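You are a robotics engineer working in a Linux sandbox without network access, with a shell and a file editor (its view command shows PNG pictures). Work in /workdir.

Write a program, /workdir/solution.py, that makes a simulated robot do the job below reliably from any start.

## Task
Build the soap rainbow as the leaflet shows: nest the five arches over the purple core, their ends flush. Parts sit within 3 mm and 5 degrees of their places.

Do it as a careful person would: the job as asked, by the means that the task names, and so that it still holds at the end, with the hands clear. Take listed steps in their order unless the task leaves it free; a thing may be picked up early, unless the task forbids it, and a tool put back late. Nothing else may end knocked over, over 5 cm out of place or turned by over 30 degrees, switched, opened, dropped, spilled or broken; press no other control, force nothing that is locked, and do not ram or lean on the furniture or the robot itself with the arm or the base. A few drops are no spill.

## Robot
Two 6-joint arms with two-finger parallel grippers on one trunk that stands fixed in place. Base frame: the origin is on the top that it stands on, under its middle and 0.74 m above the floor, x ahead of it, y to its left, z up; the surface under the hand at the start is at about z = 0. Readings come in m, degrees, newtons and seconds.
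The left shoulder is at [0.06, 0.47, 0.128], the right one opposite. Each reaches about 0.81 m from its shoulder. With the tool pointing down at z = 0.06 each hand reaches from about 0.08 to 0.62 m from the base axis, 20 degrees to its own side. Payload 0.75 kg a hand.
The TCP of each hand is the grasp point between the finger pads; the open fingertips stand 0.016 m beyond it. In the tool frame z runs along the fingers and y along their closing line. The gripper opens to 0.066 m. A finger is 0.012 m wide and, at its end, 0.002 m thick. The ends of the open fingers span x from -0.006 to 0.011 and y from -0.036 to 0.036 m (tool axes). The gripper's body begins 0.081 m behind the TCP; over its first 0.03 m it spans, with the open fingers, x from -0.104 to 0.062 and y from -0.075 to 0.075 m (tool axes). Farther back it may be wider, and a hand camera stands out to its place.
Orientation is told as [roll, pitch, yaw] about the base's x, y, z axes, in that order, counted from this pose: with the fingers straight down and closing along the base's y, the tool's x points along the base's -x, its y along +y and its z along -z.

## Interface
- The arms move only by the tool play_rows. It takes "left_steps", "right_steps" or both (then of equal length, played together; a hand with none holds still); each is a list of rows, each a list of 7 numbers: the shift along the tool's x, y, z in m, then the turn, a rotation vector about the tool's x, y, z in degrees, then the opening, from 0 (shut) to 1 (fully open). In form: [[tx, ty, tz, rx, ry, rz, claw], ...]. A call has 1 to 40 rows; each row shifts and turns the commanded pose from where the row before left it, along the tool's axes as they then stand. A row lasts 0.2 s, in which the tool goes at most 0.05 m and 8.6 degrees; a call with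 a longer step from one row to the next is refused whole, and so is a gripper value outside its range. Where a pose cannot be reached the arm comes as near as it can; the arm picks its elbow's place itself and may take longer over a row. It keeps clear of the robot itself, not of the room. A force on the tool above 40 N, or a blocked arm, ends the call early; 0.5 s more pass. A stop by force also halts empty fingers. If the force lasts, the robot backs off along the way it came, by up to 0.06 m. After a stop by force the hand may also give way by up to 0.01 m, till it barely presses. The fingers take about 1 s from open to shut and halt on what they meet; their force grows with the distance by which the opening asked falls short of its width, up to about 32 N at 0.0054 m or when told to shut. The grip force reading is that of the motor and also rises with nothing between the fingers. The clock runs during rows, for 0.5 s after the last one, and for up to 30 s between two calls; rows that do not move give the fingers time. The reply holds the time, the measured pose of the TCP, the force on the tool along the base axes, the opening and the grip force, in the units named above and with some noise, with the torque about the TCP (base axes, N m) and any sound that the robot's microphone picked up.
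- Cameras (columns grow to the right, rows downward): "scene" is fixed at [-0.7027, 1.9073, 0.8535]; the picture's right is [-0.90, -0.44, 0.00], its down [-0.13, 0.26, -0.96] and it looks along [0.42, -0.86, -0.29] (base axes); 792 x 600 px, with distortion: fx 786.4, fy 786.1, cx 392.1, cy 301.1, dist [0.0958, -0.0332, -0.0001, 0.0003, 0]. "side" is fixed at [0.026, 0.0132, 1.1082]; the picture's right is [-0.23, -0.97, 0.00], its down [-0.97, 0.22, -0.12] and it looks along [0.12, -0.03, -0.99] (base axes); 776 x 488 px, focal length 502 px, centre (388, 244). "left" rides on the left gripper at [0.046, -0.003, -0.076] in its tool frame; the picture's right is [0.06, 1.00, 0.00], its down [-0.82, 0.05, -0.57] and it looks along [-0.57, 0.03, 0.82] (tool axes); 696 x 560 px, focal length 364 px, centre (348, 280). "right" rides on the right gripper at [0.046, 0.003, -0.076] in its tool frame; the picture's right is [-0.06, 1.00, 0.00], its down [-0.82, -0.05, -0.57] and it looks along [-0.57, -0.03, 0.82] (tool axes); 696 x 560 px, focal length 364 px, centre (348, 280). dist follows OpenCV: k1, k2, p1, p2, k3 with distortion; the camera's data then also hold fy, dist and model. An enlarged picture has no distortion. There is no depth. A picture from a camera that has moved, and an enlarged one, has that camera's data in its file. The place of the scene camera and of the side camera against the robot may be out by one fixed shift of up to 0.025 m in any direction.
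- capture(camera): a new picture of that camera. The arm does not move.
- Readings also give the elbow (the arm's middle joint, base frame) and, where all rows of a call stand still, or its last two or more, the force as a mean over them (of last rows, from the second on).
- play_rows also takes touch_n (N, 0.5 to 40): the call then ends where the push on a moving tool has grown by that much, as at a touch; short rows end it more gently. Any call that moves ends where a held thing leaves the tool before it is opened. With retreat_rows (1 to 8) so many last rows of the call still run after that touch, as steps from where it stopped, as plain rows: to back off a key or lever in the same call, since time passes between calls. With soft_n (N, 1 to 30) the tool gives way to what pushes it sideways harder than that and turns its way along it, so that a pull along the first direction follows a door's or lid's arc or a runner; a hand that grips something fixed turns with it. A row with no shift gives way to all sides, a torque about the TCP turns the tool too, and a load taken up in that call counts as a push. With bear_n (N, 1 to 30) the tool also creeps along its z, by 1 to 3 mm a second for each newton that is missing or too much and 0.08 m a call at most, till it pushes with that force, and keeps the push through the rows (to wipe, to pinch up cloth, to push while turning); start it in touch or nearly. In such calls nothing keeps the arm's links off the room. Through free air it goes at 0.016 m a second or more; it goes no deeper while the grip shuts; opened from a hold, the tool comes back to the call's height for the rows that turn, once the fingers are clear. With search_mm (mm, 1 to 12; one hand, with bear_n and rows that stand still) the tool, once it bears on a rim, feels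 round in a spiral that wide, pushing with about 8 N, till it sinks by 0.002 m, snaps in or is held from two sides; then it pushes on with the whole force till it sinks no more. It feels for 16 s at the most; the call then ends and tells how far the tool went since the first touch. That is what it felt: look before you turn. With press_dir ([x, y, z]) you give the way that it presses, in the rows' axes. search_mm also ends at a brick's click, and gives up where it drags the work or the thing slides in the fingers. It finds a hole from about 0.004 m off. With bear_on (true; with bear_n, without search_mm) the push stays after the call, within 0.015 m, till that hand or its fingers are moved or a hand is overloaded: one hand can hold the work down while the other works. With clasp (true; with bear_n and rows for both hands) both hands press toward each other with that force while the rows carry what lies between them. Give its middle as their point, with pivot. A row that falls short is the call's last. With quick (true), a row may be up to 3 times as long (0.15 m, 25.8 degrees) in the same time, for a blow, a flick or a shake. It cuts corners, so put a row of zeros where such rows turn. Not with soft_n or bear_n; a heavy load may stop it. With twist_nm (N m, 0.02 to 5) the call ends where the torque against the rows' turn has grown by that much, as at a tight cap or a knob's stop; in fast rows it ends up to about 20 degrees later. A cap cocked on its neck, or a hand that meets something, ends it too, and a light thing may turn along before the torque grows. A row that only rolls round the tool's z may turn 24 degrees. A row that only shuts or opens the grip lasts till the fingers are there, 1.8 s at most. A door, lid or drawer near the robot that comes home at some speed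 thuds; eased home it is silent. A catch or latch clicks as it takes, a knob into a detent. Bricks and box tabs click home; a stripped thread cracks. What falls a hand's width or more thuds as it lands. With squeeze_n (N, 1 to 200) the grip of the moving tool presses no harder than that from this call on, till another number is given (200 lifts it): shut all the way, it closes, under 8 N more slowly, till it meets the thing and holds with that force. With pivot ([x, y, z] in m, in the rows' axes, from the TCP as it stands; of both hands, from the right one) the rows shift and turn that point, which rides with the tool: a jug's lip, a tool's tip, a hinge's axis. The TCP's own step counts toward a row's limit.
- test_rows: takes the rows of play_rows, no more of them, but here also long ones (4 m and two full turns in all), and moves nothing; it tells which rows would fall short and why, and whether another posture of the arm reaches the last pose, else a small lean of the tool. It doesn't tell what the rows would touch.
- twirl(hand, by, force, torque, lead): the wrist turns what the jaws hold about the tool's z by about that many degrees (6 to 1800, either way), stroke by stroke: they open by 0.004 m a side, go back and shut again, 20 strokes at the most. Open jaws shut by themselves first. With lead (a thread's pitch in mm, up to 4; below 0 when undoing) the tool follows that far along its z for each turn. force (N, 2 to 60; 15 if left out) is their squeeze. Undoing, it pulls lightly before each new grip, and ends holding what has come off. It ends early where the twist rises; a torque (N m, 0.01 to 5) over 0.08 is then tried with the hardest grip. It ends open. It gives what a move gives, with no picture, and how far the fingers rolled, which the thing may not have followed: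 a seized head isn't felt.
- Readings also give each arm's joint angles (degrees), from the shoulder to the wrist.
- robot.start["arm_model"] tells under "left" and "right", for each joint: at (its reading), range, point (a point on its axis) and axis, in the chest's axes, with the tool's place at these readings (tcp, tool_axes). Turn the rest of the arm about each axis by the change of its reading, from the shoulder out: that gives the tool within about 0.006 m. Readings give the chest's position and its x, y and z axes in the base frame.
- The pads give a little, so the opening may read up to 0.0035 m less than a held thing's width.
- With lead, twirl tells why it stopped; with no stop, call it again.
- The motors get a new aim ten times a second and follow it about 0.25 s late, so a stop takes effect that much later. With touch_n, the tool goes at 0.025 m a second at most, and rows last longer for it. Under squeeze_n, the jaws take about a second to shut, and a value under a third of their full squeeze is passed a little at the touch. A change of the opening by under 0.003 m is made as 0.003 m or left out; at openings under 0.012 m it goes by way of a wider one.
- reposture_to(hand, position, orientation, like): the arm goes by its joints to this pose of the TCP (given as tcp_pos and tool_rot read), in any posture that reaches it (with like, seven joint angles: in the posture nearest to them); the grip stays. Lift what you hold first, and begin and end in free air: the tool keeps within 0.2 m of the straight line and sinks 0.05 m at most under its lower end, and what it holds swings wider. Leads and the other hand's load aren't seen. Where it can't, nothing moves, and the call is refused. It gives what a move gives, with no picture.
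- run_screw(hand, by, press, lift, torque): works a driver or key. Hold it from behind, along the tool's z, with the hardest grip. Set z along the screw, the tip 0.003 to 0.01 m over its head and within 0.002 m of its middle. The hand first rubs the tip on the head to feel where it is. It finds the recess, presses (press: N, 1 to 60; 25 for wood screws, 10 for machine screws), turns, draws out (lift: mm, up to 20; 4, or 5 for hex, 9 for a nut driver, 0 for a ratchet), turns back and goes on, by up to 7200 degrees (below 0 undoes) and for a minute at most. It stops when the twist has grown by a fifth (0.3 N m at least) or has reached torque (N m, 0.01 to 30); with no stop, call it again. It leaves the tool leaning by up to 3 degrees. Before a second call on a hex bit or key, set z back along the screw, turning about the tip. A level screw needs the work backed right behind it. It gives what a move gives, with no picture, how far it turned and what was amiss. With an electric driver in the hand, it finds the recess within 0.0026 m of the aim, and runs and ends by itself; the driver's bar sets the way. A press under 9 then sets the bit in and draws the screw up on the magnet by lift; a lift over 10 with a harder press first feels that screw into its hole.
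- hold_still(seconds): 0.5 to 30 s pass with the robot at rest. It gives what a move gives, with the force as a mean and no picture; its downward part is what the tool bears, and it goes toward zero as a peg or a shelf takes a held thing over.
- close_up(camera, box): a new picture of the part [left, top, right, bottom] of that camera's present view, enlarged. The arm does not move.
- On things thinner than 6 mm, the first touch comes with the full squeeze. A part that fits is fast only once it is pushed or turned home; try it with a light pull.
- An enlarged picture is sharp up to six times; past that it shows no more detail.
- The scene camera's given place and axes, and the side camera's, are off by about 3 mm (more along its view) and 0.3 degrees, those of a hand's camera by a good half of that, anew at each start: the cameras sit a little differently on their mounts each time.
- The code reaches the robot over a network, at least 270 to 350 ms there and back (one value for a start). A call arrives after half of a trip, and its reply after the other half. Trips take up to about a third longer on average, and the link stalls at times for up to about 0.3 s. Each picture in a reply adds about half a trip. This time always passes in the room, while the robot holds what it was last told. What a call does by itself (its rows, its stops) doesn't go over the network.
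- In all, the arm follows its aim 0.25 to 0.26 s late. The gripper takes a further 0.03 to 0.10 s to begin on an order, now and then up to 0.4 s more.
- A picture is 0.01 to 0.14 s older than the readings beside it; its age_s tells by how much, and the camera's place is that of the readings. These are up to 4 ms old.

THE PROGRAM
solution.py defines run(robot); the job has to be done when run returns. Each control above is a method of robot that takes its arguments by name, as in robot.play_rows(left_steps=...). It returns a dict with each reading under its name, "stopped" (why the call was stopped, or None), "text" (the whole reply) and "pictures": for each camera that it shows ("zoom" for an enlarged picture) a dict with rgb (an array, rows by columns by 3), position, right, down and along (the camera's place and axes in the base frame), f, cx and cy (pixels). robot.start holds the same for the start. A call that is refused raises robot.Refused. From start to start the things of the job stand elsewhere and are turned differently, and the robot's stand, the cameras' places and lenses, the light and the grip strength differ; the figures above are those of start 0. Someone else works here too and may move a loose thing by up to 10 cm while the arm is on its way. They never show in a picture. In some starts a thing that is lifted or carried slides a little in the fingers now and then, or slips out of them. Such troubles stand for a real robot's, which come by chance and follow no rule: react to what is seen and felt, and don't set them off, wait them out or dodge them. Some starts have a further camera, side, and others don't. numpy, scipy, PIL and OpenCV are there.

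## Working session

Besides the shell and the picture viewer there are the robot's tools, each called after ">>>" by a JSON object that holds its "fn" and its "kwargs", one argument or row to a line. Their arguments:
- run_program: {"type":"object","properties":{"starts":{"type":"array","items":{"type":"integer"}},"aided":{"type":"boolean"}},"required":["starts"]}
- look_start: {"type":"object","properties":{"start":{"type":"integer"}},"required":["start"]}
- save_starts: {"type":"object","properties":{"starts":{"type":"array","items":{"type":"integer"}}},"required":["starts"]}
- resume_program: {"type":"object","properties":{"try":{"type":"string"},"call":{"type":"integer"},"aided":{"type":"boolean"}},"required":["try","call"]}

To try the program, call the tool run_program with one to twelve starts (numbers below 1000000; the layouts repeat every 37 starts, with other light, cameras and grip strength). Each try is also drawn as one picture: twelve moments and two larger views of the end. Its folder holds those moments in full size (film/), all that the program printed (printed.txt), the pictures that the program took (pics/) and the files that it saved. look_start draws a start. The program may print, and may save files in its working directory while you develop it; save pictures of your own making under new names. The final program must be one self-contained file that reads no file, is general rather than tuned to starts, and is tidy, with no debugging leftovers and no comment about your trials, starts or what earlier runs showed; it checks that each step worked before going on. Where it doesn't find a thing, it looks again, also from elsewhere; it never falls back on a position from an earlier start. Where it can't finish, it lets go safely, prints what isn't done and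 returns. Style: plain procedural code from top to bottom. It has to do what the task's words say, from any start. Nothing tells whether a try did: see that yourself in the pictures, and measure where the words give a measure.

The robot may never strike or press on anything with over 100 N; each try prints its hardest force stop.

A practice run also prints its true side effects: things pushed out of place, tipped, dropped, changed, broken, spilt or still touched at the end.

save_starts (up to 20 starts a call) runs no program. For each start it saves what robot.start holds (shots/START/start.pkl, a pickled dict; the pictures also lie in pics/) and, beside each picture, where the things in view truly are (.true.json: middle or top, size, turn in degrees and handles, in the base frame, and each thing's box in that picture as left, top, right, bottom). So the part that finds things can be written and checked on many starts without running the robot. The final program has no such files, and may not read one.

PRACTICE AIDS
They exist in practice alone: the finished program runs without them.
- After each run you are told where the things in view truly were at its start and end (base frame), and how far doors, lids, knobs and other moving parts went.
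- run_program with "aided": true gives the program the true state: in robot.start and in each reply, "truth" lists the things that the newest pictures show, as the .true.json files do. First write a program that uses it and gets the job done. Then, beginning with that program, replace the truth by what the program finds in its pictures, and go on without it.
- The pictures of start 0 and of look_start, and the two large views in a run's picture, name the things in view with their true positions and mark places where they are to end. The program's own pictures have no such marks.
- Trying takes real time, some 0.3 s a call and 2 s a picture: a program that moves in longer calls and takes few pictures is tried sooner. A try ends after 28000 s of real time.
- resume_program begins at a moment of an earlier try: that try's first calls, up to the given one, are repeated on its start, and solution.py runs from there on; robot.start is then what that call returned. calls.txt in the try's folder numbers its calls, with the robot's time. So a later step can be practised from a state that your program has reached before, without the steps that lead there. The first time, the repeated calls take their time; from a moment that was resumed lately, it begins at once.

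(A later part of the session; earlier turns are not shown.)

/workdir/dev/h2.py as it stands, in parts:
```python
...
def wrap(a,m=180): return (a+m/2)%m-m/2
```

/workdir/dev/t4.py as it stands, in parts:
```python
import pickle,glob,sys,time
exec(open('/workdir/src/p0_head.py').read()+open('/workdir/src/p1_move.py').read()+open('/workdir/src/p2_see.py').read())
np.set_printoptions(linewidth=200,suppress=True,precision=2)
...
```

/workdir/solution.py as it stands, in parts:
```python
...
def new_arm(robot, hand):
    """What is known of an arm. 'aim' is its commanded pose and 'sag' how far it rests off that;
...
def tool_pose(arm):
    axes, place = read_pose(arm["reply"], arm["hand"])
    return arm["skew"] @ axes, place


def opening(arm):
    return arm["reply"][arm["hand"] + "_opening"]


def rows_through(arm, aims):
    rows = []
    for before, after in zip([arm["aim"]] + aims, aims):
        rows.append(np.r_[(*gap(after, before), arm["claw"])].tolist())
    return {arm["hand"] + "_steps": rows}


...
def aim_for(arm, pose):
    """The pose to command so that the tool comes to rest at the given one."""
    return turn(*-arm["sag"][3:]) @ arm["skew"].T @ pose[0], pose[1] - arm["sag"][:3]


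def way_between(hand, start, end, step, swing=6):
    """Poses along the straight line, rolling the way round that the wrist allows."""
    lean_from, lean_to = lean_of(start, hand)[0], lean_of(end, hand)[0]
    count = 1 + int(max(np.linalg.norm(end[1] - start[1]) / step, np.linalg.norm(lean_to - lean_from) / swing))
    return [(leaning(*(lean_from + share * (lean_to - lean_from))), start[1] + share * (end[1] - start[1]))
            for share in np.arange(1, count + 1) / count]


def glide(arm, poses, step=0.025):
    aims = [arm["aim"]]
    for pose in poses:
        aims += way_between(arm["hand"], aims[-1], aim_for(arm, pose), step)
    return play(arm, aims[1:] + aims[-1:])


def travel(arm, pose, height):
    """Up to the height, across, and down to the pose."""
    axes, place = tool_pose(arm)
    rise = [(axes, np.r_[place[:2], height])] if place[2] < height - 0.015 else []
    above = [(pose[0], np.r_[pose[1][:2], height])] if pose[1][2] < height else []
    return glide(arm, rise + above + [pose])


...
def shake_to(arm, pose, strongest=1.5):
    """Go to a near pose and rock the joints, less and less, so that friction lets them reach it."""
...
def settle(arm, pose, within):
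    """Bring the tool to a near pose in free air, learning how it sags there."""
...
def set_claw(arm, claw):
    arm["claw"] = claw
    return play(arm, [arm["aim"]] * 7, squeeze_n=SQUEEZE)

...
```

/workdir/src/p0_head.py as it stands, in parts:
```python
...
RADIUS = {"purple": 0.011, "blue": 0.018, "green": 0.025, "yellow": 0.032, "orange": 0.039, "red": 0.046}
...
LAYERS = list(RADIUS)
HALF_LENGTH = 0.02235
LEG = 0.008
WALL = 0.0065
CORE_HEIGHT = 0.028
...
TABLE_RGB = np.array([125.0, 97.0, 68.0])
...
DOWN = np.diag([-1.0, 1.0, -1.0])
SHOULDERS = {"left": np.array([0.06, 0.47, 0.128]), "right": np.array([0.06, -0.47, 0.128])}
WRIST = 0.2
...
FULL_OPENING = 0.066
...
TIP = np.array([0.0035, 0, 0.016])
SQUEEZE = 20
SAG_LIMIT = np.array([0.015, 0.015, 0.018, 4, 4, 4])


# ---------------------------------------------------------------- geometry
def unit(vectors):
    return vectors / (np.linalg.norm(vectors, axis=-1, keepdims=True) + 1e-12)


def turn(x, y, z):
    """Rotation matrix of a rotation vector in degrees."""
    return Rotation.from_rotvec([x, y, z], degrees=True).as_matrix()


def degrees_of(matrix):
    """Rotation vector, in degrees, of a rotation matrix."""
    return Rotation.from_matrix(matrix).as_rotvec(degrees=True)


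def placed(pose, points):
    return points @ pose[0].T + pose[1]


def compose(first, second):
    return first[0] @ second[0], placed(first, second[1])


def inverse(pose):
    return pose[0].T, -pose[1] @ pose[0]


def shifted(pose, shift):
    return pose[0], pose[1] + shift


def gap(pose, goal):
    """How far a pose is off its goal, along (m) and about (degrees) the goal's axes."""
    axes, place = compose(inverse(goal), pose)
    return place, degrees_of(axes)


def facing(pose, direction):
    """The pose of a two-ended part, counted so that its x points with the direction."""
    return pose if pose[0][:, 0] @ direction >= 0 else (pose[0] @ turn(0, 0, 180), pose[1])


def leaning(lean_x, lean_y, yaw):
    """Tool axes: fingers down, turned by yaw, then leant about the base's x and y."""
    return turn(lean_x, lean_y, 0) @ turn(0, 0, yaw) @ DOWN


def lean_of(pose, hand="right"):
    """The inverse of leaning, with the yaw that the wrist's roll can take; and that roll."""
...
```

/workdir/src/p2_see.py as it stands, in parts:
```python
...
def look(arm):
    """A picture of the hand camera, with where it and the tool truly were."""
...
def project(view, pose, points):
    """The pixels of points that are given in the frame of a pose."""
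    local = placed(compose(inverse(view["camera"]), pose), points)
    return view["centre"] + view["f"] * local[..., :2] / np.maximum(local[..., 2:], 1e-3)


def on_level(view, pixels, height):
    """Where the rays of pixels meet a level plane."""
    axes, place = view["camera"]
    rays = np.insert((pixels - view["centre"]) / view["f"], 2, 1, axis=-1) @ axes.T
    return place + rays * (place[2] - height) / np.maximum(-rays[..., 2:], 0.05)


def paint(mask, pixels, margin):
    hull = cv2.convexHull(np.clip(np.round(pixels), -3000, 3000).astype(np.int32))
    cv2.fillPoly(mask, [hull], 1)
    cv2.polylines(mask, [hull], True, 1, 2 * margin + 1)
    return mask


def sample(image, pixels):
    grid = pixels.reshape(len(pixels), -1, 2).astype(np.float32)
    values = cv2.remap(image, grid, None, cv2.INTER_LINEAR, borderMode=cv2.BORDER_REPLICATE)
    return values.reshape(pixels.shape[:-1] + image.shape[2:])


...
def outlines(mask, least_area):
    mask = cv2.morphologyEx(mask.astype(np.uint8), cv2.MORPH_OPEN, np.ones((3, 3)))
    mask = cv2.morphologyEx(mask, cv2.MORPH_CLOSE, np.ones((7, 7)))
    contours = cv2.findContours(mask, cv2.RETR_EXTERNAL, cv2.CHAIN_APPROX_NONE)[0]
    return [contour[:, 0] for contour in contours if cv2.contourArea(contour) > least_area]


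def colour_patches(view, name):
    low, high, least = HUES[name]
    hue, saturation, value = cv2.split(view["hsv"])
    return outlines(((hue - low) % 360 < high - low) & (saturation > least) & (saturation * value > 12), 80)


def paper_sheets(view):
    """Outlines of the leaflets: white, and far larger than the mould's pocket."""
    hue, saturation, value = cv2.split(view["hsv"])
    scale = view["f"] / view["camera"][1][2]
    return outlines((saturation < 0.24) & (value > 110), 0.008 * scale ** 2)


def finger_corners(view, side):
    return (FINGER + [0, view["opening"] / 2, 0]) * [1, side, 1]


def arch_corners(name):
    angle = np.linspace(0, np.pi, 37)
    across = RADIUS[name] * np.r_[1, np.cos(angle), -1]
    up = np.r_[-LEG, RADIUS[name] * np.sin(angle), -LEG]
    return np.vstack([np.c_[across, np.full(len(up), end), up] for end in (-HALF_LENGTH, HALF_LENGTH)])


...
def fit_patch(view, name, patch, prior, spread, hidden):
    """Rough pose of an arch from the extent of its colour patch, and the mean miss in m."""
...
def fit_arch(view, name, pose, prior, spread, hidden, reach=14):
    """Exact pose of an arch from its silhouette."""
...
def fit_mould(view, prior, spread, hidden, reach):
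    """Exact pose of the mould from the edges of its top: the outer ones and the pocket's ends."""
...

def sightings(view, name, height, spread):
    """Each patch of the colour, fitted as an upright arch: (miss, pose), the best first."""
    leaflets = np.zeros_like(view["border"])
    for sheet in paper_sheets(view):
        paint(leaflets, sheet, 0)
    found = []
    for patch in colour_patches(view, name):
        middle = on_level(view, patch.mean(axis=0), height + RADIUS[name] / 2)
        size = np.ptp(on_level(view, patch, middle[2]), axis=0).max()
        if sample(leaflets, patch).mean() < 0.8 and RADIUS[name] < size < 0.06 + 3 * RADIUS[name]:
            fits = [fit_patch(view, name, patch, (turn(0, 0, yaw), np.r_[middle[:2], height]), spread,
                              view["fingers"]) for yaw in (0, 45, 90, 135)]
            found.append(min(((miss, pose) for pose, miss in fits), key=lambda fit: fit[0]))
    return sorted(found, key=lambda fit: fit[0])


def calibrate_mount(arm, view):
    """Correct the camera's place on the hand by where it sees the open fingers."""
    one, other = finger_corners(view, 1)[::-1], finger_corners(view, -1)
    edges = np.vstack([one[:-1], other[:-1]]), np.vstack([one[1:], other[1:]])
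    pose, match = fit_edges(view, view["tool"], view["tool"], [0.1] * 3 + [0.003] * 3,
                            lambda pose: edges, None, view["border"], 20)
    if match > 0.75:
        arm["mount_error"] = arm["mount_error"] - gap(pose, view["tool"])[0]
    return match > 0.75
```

View /workdir/v/s.png

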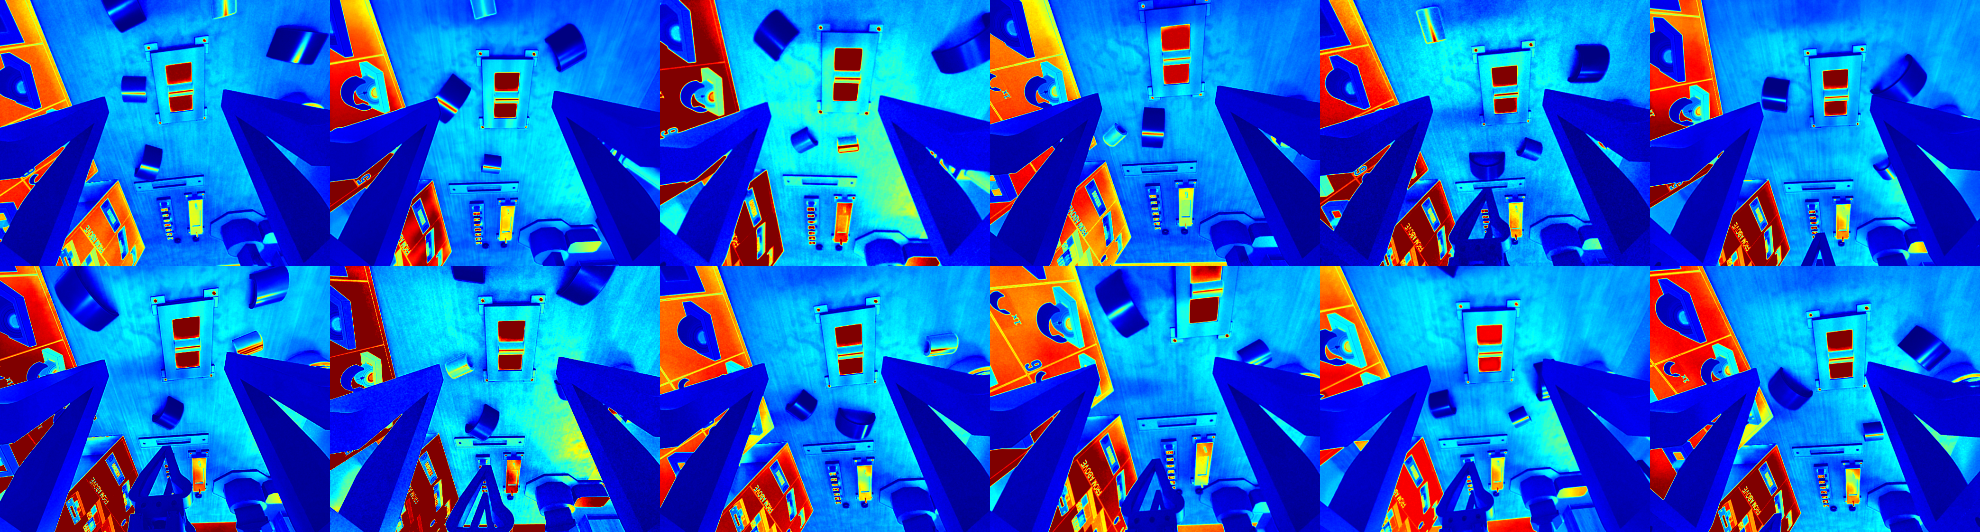

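```bash
cd /workdir; python3 - <<'EOF'
s=open('src/p2_see.py').read()
a=s.index('def paper_sheets'); b=s.index('def finger_corners')
s=s[:a]+'''def paper_sheets(view):
    """Outlines of the leaflets: large, white, and ahead of the work."""
    hue, saturation, value = cv2.split(view["hsv"])
    ahead = on_level(view, np.indices(hue.shape).T[..., ::-1].swapaxes(0, 1), 0)[..., 0] > 0.33
    scale = view["f"] / view["camera"][1][2]
    return outlines((saturation < 0.31) & (value > 100) & ahead, 0.003 * scale ** 2)


'''+s[b:]
a=s.index('def sightings'); b=s.index('def calibrate_mount')
s=s[:a]+'''def sightings(view, name, height):
    """Where the picture may show that arch standing: (doubt, pose), the surest first."""
    leaflets = np.zeros_like(view["border"])
    for sheet in paper_sheets(view):
        paint(leaflets, sheet, 0)
    patches = [patch for patch in colour_patches(view, name) if sample(leaflets, patch).mean() < 0.8]
    patches = sorted(patches, key=cv2.contourArea)[-6:]
    # A highlight may cut an arch's colour in two, so pairs of patches are tried as well.
    patches += [np.vstack([one, other]) for i, one in enumerate(patches) for other in patches[:i]]
    spread = [2, 2, 40, 0.03, 0.03, 0.005]
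    found = []
    for patch in patches:
        extent = on_level(view, patch, height + RADIUS[name] / 2)
        if not RADIUS[name] < np.ptp(extent, axis=0).max() < 0.055 + 2.5 * RADIUS[name]:
            continue
        place = np.r_[(extent.min(axis=0) + extent.max(axis=0))[:2] / 2, height]
        pose, miss = min((fit_patch(view, name, patch, (turn(0, 0, yaw), place), spread, view["fingers"])
                          for yaw in (0, 45, 90, 135)), key=lambda fit: fit[1])
        if miss < 0.012:
            pose, match = fit_arch(view, name, pose, upright(pose, height), spread, view["fingers"], 8)
            found.append((miss + 0.006 * (1 - match) + 0.1 * abs(pose[1][2] - height), pose))
    return sorted(found, key=lambda sighting: sighting[0])


'''+s[b:]
open('src/p2_see.py','w').write(s)
s=open('src/p0_head.py').read()
s=s.replace('''def leaning(''','''def upright(pose, height):
    """The same place and heading, standing level at the height."""
    return turn(0, 0, np.degrees(np.arctan2(-pose[0][0, 1], pose[0][1, 1]))), np.r_[pose[1][:2], height]


def leaning(''')
s=s.replace("SQUEEZE = 20\n","""SQUEEZE = 20
BITE = 0.007
SURVEY = [(-0.27, 0), (-0.17, 0), (-0.1, 6), (-0.05, 15), (0.0, 25), (-0.38, 0), (-0.44, -8)]
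""")
open('src/p0_head.py','w').write(s)
EOF
cat > src/p3_plan.py <<'EOF'

# ---------------------------------------------------------------- planning

def hand_points(claw):
    """Points on the fingers and on the underside of the gripper's body, in the tool frame."""
    fingers = [[x, side * (claw * FULL_OPENING / 2 + out), TIP[2] - back]
               for back in np.linspace(0, 0.08, 9) for side in (-1, 1) for out in (0, 0.002 + back / 2)
               for x in (-0.002 - back / 6, 0.009 + back / 5)]
    body = [[x, y, -0.081] for x in np.linspace(-0.104, 0.062, 10) for y in np.linspace(-0.075, 0.075, 9)]
    return np.array(fingers + body)


def ground_height(world, points, margin, but):
    """Height of whatever stands within the margin of each point, leaving one arch out."""
    bodies = [(pose, RADIUS[name]) for name, pose in world["arches"].items() if name != but]
    height = np.zeros(len(points))
    for pose, radius in bodies + [(world["mould"], RADIUS[world["top"]])]:
        across, along, _ = np.abs(placed(inverse(upright(pose, 0)), points)).T
        over = (across < radius + margin) & (along < HALF_LENGTH + margin)
        top = pose[1][2] + np.sqrt(np.maximum((radius + margin) ** 2 - across ** 2, 0))
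        height = np.maximum(height, over * top)
    across, along, _ = np.abs(placed(inverse(world["mould"]), points)).T
    height = np.maximum(height, ((across < 0.08 + margin) & (along < 0.056 + margin)) * (0.025 + margin))
    front = world["leaflet"][np.clip(((points[:, 1] + 0.8) / 0.02).astype(int), 0, 79)]
    return np.maximum(height, 2 * (points[:, 0] + margin - front))


def crowding(world, pose, claw, but):
    """Cost of the hand's coming close to, or touching, the table and what stands on it."""
    points = placed(pose, hand_points(claw))
    return sum(cost * np.any(points[:, 2] < np.maximum(ground_height(world, points, margin, but), margin / 2))
               for margin, cost in ((0.014, 8), (0.009, 25), (0.004, 300)))


def within_reach(pose):
    """A quick test: the wrist neither too far nor too near, clear of the trunk, and able to roll."""
    wrist = pose[1] - WRIST * pose[0][:, 2]
    offset = wrist - SHOULDERS["right"]
    return (np.linalg.norm(offset) < 0.57 and np.linalg.norm(offset[:2]) > 0.175
            and wrist[0] > 0.183 + 0.24 * wrist[1] and abs(lean_of(pose)[1]) < 155)


def backed(pose, distance):
    return shifted(pose, -distance * pose[0][:, 2])


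def stations(pose, height):
    """Where the hand has to go to work at a pose: above it, backed off it, and there."""
    return [(pose[0], np.r_[pose[1][:2], height]), backed(pose, 0.09), pose]


def robot_agrees(arm, poses):
    """Ask the robot itself whether it can get to the poses, one after the other."""
    aims = [arm["aim"]]
    for pose in poses:
        aims += way_between(arm["hand"], aims[-1], aim_for(arm, pose), 0.15, 45)
    return "every row is in reach" in arm["robot"].test_rows(**rows_through(arm, aims[1:]))["text"]


def first_possible(arm, choices, height):
    """Of (cost, pose, ...) choices, the cheapest that the arm can reach."""
    for choice in sorted(choices, key=lambda choice: choice[0])[:25]:
        if choice[0] < 300 and robot_agrees(arm, stations(choice[1], height)):
            return choice
    return None


def carry_height(world, name):
    """Height of the TCP at which a held arch passes over all the rest."""
    tallest = max([pose[1][2] + RADIUS[other] for other, pose in world["arches"].items() if other != name]
                  + [CORE_HEIGHT + RADIUS[world["top"]]])
    return tallest + 0.025 + LEG + RADIUS[name] + TIP[2] - BITE


def grip_on(name, flip, pitch, roll, bite):
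    """The tool's pose in an arch's frame, with a finger on each end of the crown."""
    axes = turn(0, 0, flip) @ turn(0, pitch, 0) @ turn(roll, 0, 0) @ DOWN
    beyond = bite - WALL / 2 + HALF_LENGTH * abs(np.sin(np.radians(roll)))
    return axes, [0, 0, RADIUS[name] - WALL / 2] + axes @ ([0, 0, beyond] - TIP)


def choose_grip(arm, world, name):
    """(cost, pose, grip, claw, square): a square grip can nest the arch, a slanted one only move it."""
    choices, height = [], carry_height(world, name)
    yaw_now = lean_of(tool_pose(arm))[0][2]
    for flip in (0, 180):
        for pitch in range(-42, 43, 7):
            for roll in range(-28, 29, 4):
                square = roll == 0 and abs(pitch) <= 7
                grip = grip_on(name, flip, pitch, roll, BITE if square or abs(roll) > 12 else BITE + 0.003)
                pose = compose(world["arches"][name], grip)
                if all(within_reach(station) for station in stations(pose, height)):
                    cost = 20 * (not square) + abs(pitch) + 2.5 * abs(roll) + abs(lean_of(pose)[0][2] - yaw_now) / 60
                    choices += [(cost + 40 * (1 - claw) + crowding(world, pose, claw, name), pose, grip, claw, square)
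                                for claw in (1.0, 0.85)]
    return first_possible(arm, choices, height)


def choose_spot(arm, world, name, held):
    """(cost, pose, spot): a free place on the table where the held arch can be gripped squarely."""
    choices, height = [], carry_height(world, name)
    now = compose(tool_pose(arm), held)
    footprint = np.array([[x, y, 0] for x in np.linspace(-1, 1, 7) * RADIUS[name] for y in np.linspace(-0.04, 0.04, 7)])
    for x in np.arange(0.16, 0.37, 0.02):
        for y in np.arange(-0.5, 0.03, 0.02):
            for swing in range(-90, 91, 30):
                spot = turn(0, 0, swing) @ upright(now, 0)[0], np.array([x, y, LEG])
                if ground_height(world, placed(spot, footprint), 0.018, name).any():
                    continue
                pose, regrip = compose(spot, inverse(held)), compose(spot, grip_on(name, 0, 0, 0, BITE))
                roomy = [shifted(regrip, shift) for shift in ([-0.015, 0, 0], [0.01, 0.015, height - regrip[1][2]])]
                if all(within_reach(station) for station in stations(pose, height) + roomy):
                    cost = 30 * np.linalg.norm((spot[1] - now[1])[:2]) + abs(swing) / 45
                    choices.append((cost + crowding(world, pose, 1, name) + crowding(world, regrip, 1, name), pose, spot))
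    return first_possible(arm, choices, height)

EOF
cat > src/p4_job.py <<'EOF'

# ---------------------------------------------------------------- finding things

def park_left_arm(robot):
    """Take the left hand out of the right one's way."""
    arm = new_arm(robot, "left")
    for _ in range(3):
        if tool_pose(arm)[1][1] > 0.35:
            break
        glide(arm, [(leaning(0, 0, 0), np.array([0.28, 0.42, 0.25]))])
    return tool_pose(arm)[1][1] > 0.35


def survey_views(arm, x):
    """Pictures from high up, strip by strip over the table."""
    for y, lean in SURVEY:
        travel(arm, (leaning(lean, 0, 90), np.array([x, y, 0.27])), 0.14)
        yield look(arm)


def turn_skew(arm, correction, mould):
    """Correct the tool's orientation; the mould, as seen from the tool, turns with it."""
    arm["skew"] = correction @ arm["skew"]
    tcp = tool_pose(arm)[1]
    return correction @ mould[0], tcp + correction @ (mould[1] - tcp)


def measure_mould(arm, mould):
    """Look at the mould from close by. That it is level gives the tilt of the tool's readings,
    and that it stays put while the hand moves along it gives their yaw."""
    seen = []
    for along, height in ((-0.01, 0.15), (-0.04, 0.13), (0.02, 0.13)):
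        mould = facing(upright(mould, CORE_HEIGHT), mould[1] - SHOULDERS["right"])
        travel(arm, (mould[0] @ DOWN, placed(mould, np.array([along, 0, height - CORE_HEIGHT]))), 0.13)
        calibrate_mount(arm, look(arm)) if not seen else None
        view = look(arm)
        cores = [pose for _, pose in sightings(view, "purple", CORE_HEIGHT)[:1]]
        fits = [fit_mould(view, upright(guess, guess[1][2]), [5, 5, 5, 0.01, 0.01, 0.01], view["fingers"], 25)
                for guess in cores + [mould]]
        mould, match = max(fits, key=lambda fit: fit[1])
        if match < 0.6:
            return None
        mould = turn_skew(arm, turn(*np.degrees(np.cross(mould[0][:, 2], [0, 0, 1]))), mould)
        seen.append((view["tool"][1], mould[1] - view["tool"][1]))
    moved, looked_moved = seen[2][0] - seen[1][0], seen[1][1] - seen[2][1]
    yaw = np.degrees(np.arcsin(np.cross(unit(looked_moved * [1, 1, 0]), unit(moved * [1, 1, 0]))[2]))
    return facing(turn_skew(arm, turn(0, 0, np.clip(yaw, -8, 8)), mould), mould[1] - SHOULDERS["right"])


def find_mould(arm):
    """Search for the purple core, and measure the mould around it."""
    travel(arm, (leaning(0, 0, 90), np.array([0.27, SURVEY[0][0], 0.27])), 0.14)
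    arm["gain"] = TABLE_RGB / np.median(look(arm)["rgb"][:200, 200:500], axis=(0, 1))
    for x in (0.27, 0.22, 0.31):
        for view in survey_views(arm, x):
            for doubt, core in sightings(view, "purple", CORE_HEIGHT)[:1]:
                if doubt < 0.009 and core[1][0] < 0.36 and within_reach((leaning(0, 0, 45), core[1])):
                    mould = measure_mould(arm, core)
                    if mould is not None:
                        return mould
    return None


def survey(arm, world, x):
    """Find the arches that are still loose, and the front edge of the leaflets."""
    loose = LAYERS[LAYERS.index(world["top"]) + 1:]
    best = {}
    world["leaflet"] = np.full(80, 1.0)
    for view in survey_views(arm, x):
        for sheet in paper_sheets(view):
            edge = on_level(view, sheet, 0)
            edge = edge[np.linalg.norm(edge - view["tool"][1], axis=1) < 0.45]
            for strip in (-1, 0, 1):
                np.minimum.at(world["leaflet"], ((edge[:, 1] + 0.8) / 0.02).astype(int).clip(1, 78) + strip, edge[:, 0])
        for name in loose:
            for doubt, pose in sightings(view, name, LEG):
                doubt += 0.003 * sum(other == name and np.linalg.norm(place - pose[1]) < 0.03
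                                     for other, place in world["missed"])
                if doubt < best.get(name, (0.016,))[0]:
                    best[name] = doubt, pose
    world["arches"] = {name: upright(pose, LEG) for name, (_, pose) in best.items()}


def find_again(view, name, guess, within):
    """The pose of an arch that should be near the guess, or None."""
    spread = [3, 1, 15, 0.02, 0.02, 0.005]
    starts = [guess] + [facing(pose, guess[0][:, 0]) for _, pose in sightings(view, name, guess[1][2])[:2]]
    fits = [fit_arch(view, name, start, (guess[0], start[1]), spread, view["fingers"]) for start in starts]
    fits = [(pose, match) for pose, match in fits if match > 0.6 and abs(pose[1][2] - guess[1][2]) < 0.012
            and np.linalg.norm(pose[1] - guess[1]) < within]
    return max(fits, key=lambda fit: fit[1])[0] if fits else None


def holding(arm):
    return 0.036 < opening(arm) < 0.049


def see_held(view, name, held):
    """Where the held arch now sits in the tool frame, or None if it is not there."""
    prior = compose(view["tool"], held)
    spread = [6, 1, 4, 0.005, 0.002, 0.005]
    fits = [fit_arch(view, name, prior, prior, spread, view["border"], 9)]
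    if fits[0][1] < 0.75:
        for patch in sorted(colour_patches(view, name), key=cv2.contourArea)[-1:]:
            start = fit_patch(view, name, patch, prior, spread, view["border"])[0]
            fits.append(fit_arch(view, name, start, prior, spread, view["border"]))
    pose, match = max(fits, key=lambda fit: fit[1])
    return compose(inverse(view["tool"]), pose) if match > 0.5 else None


def see_mould(view, world, name, arch):
    """Measure the mould anew by the edges that the hand and the arches leave in view."""
    hidden = paint(view["fingers"].copy(), project(view, arch, arch_corners(name)), 3)
    paint(hidden, project(view, world["mould"], arch_corners(world["top"])), 4)
    mould, match = fit_mould(view, world["mould"], [0.5, 0.5, 0.7, 0.002, 0.003, 0.0015], hidden, 14)
    if match > 0.6:
        world["mould"] = mould
    return match > 0.6


# ---------------------------------------------------------------- handling

def let_go(arm):
    """Open the fingers and draw them back along themselves."""
    set_claw(arm, 1.0)
    glide(arm, [backed(tool_pose(arm), 0.05)], 0.01)


def pick(arm, world, name):
    """Grip an arch. Returns its pose in the tool frame and whether the grip is square, or None."""
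    arches = world["arches"]
    for _ in range(4):
        choice = choose_grip(arm, world, name)
        if choice is None:
            print("no way to grip the", name, "arch")
            return None
        _, pose, grip, arm["claw"], square = choice
        shift, twist = gap(tool_pose(arm), backed(pose, 0.09))
        if world.get("in view") == name and np.linalg.norm(shift) < 0.025 and np.linalg.norm(twist) < 15:
            break
        travel(arm, backed(pose, 0.09), 0.12)
        arch = find_again(look(arm), name, arches[name], 0.12)
        if arch is None:
            return None
        arches[name], world["in view"] = arch, name
    world["in view"] = None
    for distance in (0.025, 0, 0, 0, 0):
        goal = backed(compose(arches[name], grip), distance)
        if not (glide(arm, [backed(goal, 0.004)], 0.012) if distance else True) or not settle(arm, goal, 0.0015):
            break
        view = look(arm)
        arch = find_again(view, name, arches[name], 0.012)
        if arch is None:
            break
        arches[name] = arch
        shift, twist = gap(view["tool"], compose(arch, grip))
        if np.all(np.abs(shift) < [0.0025, 0.002, 0.0012]) and np.all(np.abs(twist) < [2, 3, 2]):
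            set_claw(arm, 0.0)
            view = look(arm)
            held = see_held(view, name, compose(inverse(view["tool"]), arch)) if holding(arm) else None
            if held is None:
                break
            return held, square
    let_go(arm)
    return None


def carry(arm, world, name, pose):
    """Lift the held arch clear of the rest, and bring the tool to the pose."""
    axes, place = tool_pose(arm)
    height = carry_height(world, name)
    return glide(arm, [(axes, np.r_[place[:2], height])], 0.012) and travel(arm, pose, height) and holding(arm)


def set_aside(arm, world, name, held):
    """Stand the held arch on a free spot of the table."""
    choice = choose_spot(arm, world, name, held)
    if choice is None:
        return False
    spot = choice[2]
    if not carry(arm, world, name, shifted(choice[1], [0, 0, 0.025])):
        return False
    held = see_held(look(arm), name, held)
    if held is None:
        return False
    settle(arm, compose(shifted(spot, [0, 0, 0.012]), inverse(held)), 0.002)
    shake_to(arm, compose(shifted(spot, [0, 0, -0.002]), inverse(held)), 1.0)
    let_go(arm)
    world["arches"][name] = spot
    return True


def is_seated(arch, mould):
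    shift, twist = gap(arch, mould)
    return np.all(np.abs(shift) < [0.0024, 0.0018, 0.0016]) and abs(twist[0]) < 2 and abs(twist[2]) < 3


def nest(arm, world, name, held):
    """Lower the held arch over the rainbow, into the pocket. Returns its pose there, or None."""
    held = facing(held, [-1, 0, 0])

    def over(height):
        return compose(shifted(world["mould"], [0, 0, height]), inverse(held))

    height = RADIUS[world["top"]] + LEG + 0.008
    if not carry(arm, world, name, over(height + 0.005)):
        return None
    presses = 0
    for _ in range(14):
        if not (settle(arm, over(height), 0.0008) if height > 0 else shake_to(arm, over(height), 1.3)):
            return None
        view = look(arm)
        held = see_held(view, name, held) if holding(arm) else None
        if held is None:
            return None
        arch = compose(view["tool"], held)
        see_mould(view, world, name, arch)
        shift, twist = gap(arch, world["mould"])
        print("   nest %s h %.1f" % (name, height * 1e3), np.round(shift * 1e3, 1), np.round(twist, 1))
        if height < 0:
            presses += 1
            if is_seated(arch, world["mould"]) or presses == 3:
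                break
            height = 0.016
        elif height > 0.016:
            height = 0.016
        elif abs(shift[0]) < 0.001 and abs(shift[1]) < 0.0005 and abs(twist[0]) < 0.8 and abs(twist[2]) < 0.6:
            height = -0.002
    set_claw(arm, 1.0)
    glide(arm, [backed(tool_pose(arm), 0.035)], 0.008)
    view = look(arm)
    arch = find_again(view, name, world["mould"], 0.03)
    if arch is not None:
        see_mould(view, world, name, arch)
        print("   left %s" % name, np.round(gap(arch, world["mould"])[0] * 1e3, 1), np.round(gap(arch, world["mould"])[1], 1))
    return arch


def add_layer(arm, world, name):
    """Bring one arch to its place, starting over from what is seen whenever a step fails."""
    arches_seen = 0
    for _ in range(10):
        if name not in world["arches"]:
            survey(arm, world, (0.27, 0.22, 0.31)[arches_seen % 3])
            arches_seen += 1
            if name not in world["arches"]:
                continue
        grip = pick(arm, world, name)
        if grip is None:
            print("could not pick the", name, "arch")
            world["missed"].append((name, world["arches"].pop(name)[1]))
            continue
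        held, square = grip
        if not square:
            if not set_aside(arm, world, name, held):
                print("lost the", name, "arch")
                let_go(arm)
                del world["arches"][name]
            continue
        arch = nest(arm, world, name, held)
        if arch is None:
            print("lost the", name, "arch")
            let_go(arm)
            del world["arches"][name]
        elif is_seated(arch, world["mould"]):
            del world["arches"][name]
            world["top"] = name
            return True
        else:
            print("the", name, "arch is not seated")
            world["arches"][name] = arch
    return False


def run(robot):
    if not park_left_arm(robot):
        print("Not done: the left arm could not be moved out of the way.")
        return
    arm = new_arm(robot, "right")
    world = {"mould": find_mould(arm), "top": "purple", "arches": {}, "missed": []}
    if world["mould"] is None:
        print("Not done: the mould was not found.")
        return
    for name in LAYERS[1:]:
        if not add_layer(arm, world, name):
            print("Not done:", ", ".join(LAYERS[LAYERS.index(name):]), "not nested.")
            break
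    else:
        print("The rainbow is built.")
    travel(arm, (leaning(0, 0, 45), np.array([0.28, -0.35, 0.22])), 0.14)
EOF
cat > dev/wrap.py <<'EOF'

# ---- development wrapper
import pickle as _pk, builtins as _b, time as _t, traceback as _tb
_LOG=[]; _out=open('dev.txt','w'); _PIC=[0]
def print(*a):
    _b.print(len(_LOG),*a,file=_out,flush=True)
    if not str(a[0]).startswith('  '): _b.print(len(_LOG),*a)
class _Proxy:
    def __init__(s,r): s._r=r; s.start=r.start; s.Refused=r.Refused
    def __getattr__(s,k):
        f=getattr(s._r,k)
        def g(**kw):
            r=f(**kw); d={a:b for a,b in r.items() if a!='pictures'}; d['call']=k; d['kw']=kw
            d['cams']={c:{a:b for a,b in p.items() if a!='rgb'} for c,p in r.get('pictures',{}).items()}
            _LOG.append(d); return r
        return g
def _hook(name,after):
    f=globals()[name]
    def g(*a,**k):
        r=f(*a,**k); after(r,*a,**k); return r
    globals()[name]=g
def _truth(name):
    for d in _LOG[::-1]:
        if d['call']=='capture':
            for t in d.get('truth',[]):
                if name+' soap' in t['name']: return t['centre'],t['yaw'],t['tilt']
            return None
def _r(x,k=1,n=1): return np.round(np.array(x)*k,n).tolist()
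def _onlook(v,arm): _LOG[-1]['arm']={k:(x.copy() if hasattr(x,'copy') else x) for k,x in arm.items() if k in('skew','gain','mount','mount_error','sag')}; _LOG[-1]['opening']=v['opening']
_hook('look',_onlook)
_hook('find_mould',lambda m,arm:print('  mould',m and _r(m[1],1e3),m and _r(degrees_of(m[0])),'skew',_r(degrees_of(arm['skew'])),'mount',_r(arm['mount_error'],1e3)))
_hook('survey',lambda r,arm,w,x:print('  survey',{k:_r(p[1][:2],1e3,0) for k,p in w['arches'].items()},'leaflet',_r(w['leaflet'][20:50:5],1e3,0)))
_hook('choose_grip',lambda c,arm,w,n:print('  grip',n,c and (round(c[0],1),_r(lean_of(c[1])[0],1,0),_r(degrees_of(c[2][0]@DOWN),1,0),c[3],c[4])))
_hook('choose_spot',lambda c,arm,w,n,h:print('  spot',n,c and (round(c[0],1),_r(c[2][1],1e3,0),_r(lean_of(c[1])[0],1,0))))
_hook('find_again',lambda p,v,n,g,w:print('  again',n,p and (_r(p[1],1e3),_r(degrees_of(p[0])),'tool',_r(placed(inverse(v['tool']),placed(p,np.array([0,0,RADIUS[n]])))-TIP,1e3)),_truth(n)))
_hook('see_held',lambda p,v,n,h:print('  held',n,p and (_r(placed(p,np.array([0,0,RADIUS[n]]))-TIP,1e3),_r(degrees_of(facing(p,[-1,0,0])[0]@DOWN))),v['opening'],_truth(n)))
_run=run
def run(robot):
    t=_t.process_time()
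    try: _run(_Proxy(robot))
    except Exception: print(_tb.format_exc())
    finally: _pk.dump(({a:b for a,b in robot.start.items() if a!='pictures'},_LOG),open('log.pkl','wb')); print('  cpu',_t.process_time()-t)
EOF
cat > mk.sh <<'EOF'
cd /workdir; cat src/p[0-9]_*.py > final.py; cat final.py dev/wrap.py > solution.py; python3 -m py_compile solution.py
EOF
sh mk.sh
```

```text
(no output)
```

>>> {"fn": "run_program", "kwargs": {
  "starts": [5,1],
  "aided": true
}}

```text
start 5: the program ran to its end; ended at 676 s after 305 calls; force stops 0; side effects: none; picture: runs/011_start5/film.png
truly, at the start (base frame, m): blue soap arch middle [0.367, -0.247, 0.013], turned -2.0 degrees; green soap arch middle [0.378, -0.067, 0.017], turned -110.0 degrees; yellow soap arch middle [0.328, 0.052, 0.02], turned 10.0 degrees; orange soap arch middle [0.236, -0.258, 0.024], turned 172.0 degrees; red soap arch middle [0.231, 0.051, 0.027], turned -98.0 degrees; clamp frame middle [0.29, 0.188, 0.004], turned 0.0 degrees; rainbow mould middle [0.24, -0.1, 0.02], turned -90.0 degrees; teal letter block middle [0.315, 0.27, 0.021], turned -90.0 degrees; rainbow leaflet middle [0.569, -0.161, 0.133], turned -89.0 degrees; letter rack middle [0.315, 0.36, 0.006], turned -90.0 degrees; stamp leaflet middle [0.529, 0.36, 0.133], turned -90.0 degrees; soap stamp body middle [0.217, 0.36, 0.02], turned -90.0 degrees
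truly, at the end (base frame, m): blue soap arch middle [0.239, -0.101, 0.033], turned -90.0 degrees; green soap arch middle [0.24, -0.102, 0.037], turned -90.0 degrees; yellow soap arch middle [0.239, -0.101, 0.04], turned 90.0 degrees; orange soap arch middle [0.236, -0.258, 0.024], turned 172.0 degrees; red soap arch middle [0.231, 0.051, 0.027], turned -98.0 degrees; soap stamp body middle [0.217, 0.36, 0.02], turned -90.0 degrees; letter rack middle [0.315, 0.36, 0.006], turned -90.0 degrees; teal letter block middle [0.315, 0.27, 0.021], turned -90.0 degrees; stamp leaflet middle [0.529, 0.36, 0.133], turned -90.0 degrees; rainbow mould middle [0.24, -0.101, 0.02], turned -90.0 degrees; clamp frame middle [0.29, 0.188, 0.004], turned 0.0 degrees; rainbow leaflet middle [0.569, -0.161, 0.133], turned -89.0 degrees
169 move cut short: stopped in row 17 (right hand): the held thing left the tool; the commanded pose is now the measured one
169 lost the yellow arch
185 no way to grip the yellow arch
185 could not pick the yellow arch
202 could not pick the yellow arch
219 could not pick the yellow arch
236 could not pick the yellow arch
253 could not pick the yellow arch
270 could not pick the yellow arch
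287 could not pick the yellow arch
304 could not pick the yellow arch
304 Not done: yellow, orange, red not nested.

start 1: the program ran to its end; ended at 384 s after 222 calls; force stops 0; side effects: none; picture: runs/011_start1/film.png
truly, at the start (base frame, m): blue soap arch middle [0.162, -0.231, 0.013], turned -173.0 degrees; green soap arch middle [0.328, -0.105, 0.017], turned -99.0 degrees; yellow soap arch middle [0.316, -0.242, 0.02], turned 106.0 degrees; orange soap arch middle [0.031, -0.148, 0.024], turned -12.0 degrees; red soap arch middle [0.336, 0.088, 0.027], turned -119.0 degrees; green letter block middle [0.315, 0.45, 0.021], turned -90.0 degrees; purple letter block middle [0.315, 0.42, 0.021], turned -90.0 degrees; stamp leaflet middle [0.529, 0.36, 0.133], turned -90.0 degrees; orange letter block middle [0.315, 0.39, 0.021], turned -90.0 degrees; blue letter block middle [0.315, 0.36, 0.021], turned -90.0 degrees; letter rack middle [0.315, 0.36, 0.006], turned -90.0 degrees; yellow letter block middle [0.315, 0.33, 0.021], turned -90.0 degrees; red letter block middle [0.315, 0.3, 0.021], turned -90.0 degrees; teal letter block middle [0.315, 0.27, 0.021], turned -90.0 degrees; soap stamp body middle [0.217, 0.36, 0.02], turned -90.0 degrees; clamp frame middle [0.29, 0.188, 0.004], turned 0.0 degrees
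truly, at the end (base frame, m): blue soap arch middle [0.24, -0.1, 0.033], turned -90.0 degrees; green soap arch middle [0.328, -0.105, 0.017], turned -99.0 degrees; yellow soap arch middle [0.316, -0.242, 0.02], turned 106.0 degrees; orange soap arch middle [0.031, -0.148, 0.024], turned -12.0 degrees; red soap arch middle [0.336, 0.088, 0.027], turned -119.0 degrees; green letter block middle [0.315, 0.45, 0.021], turned -90.0 degrees; purple letter block middle [0.315, 0.42, 0.021], turned -90.0 degrees; stamp leaflet middle [0.529, 0.36, 0.133], turned -90.0 degrees; orange letter block middle [0.315, 0.39, 0.021], turned -90.0 degrees; blue letter block middle [0.315, 0.36, 0.021], turned -90.0 degrees; letter rack middle [0.315, 0.36, 0.006], turned -90.0 degrees; yellow letter block middle [0.315, 0.33, 0.021], turned -90.0 degrees; red letter block middle [0.315, 0.3, 0.021], turned -90.0 degrees; teal letter block middle [0.315, 0.27, 0.021], turned -90.0 degrees; soap stamp body middle [0.217, 0.36, 0.02], turned -90.0 degrees; rainbow mould middle [0.24, -0.1, 0.02], turned -90.0 degrees
71 no way to grip the green arch
71 could not pick the green arch
91 no way to grip the green arch
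91 could not pick the green arch
111 no way to grip the green arch
111 could not pick the green arch
131 no way to grip the green arch
131 could not pick the green arch
151 no way to grip the green arch
151 could not pick the green arch
193 no way to grip the green arch
193 could not pick the green arch
207 no way to grip the green arch
207 could not pick the green arch
221 Not done: green, yellow, orange, red not nested.
```

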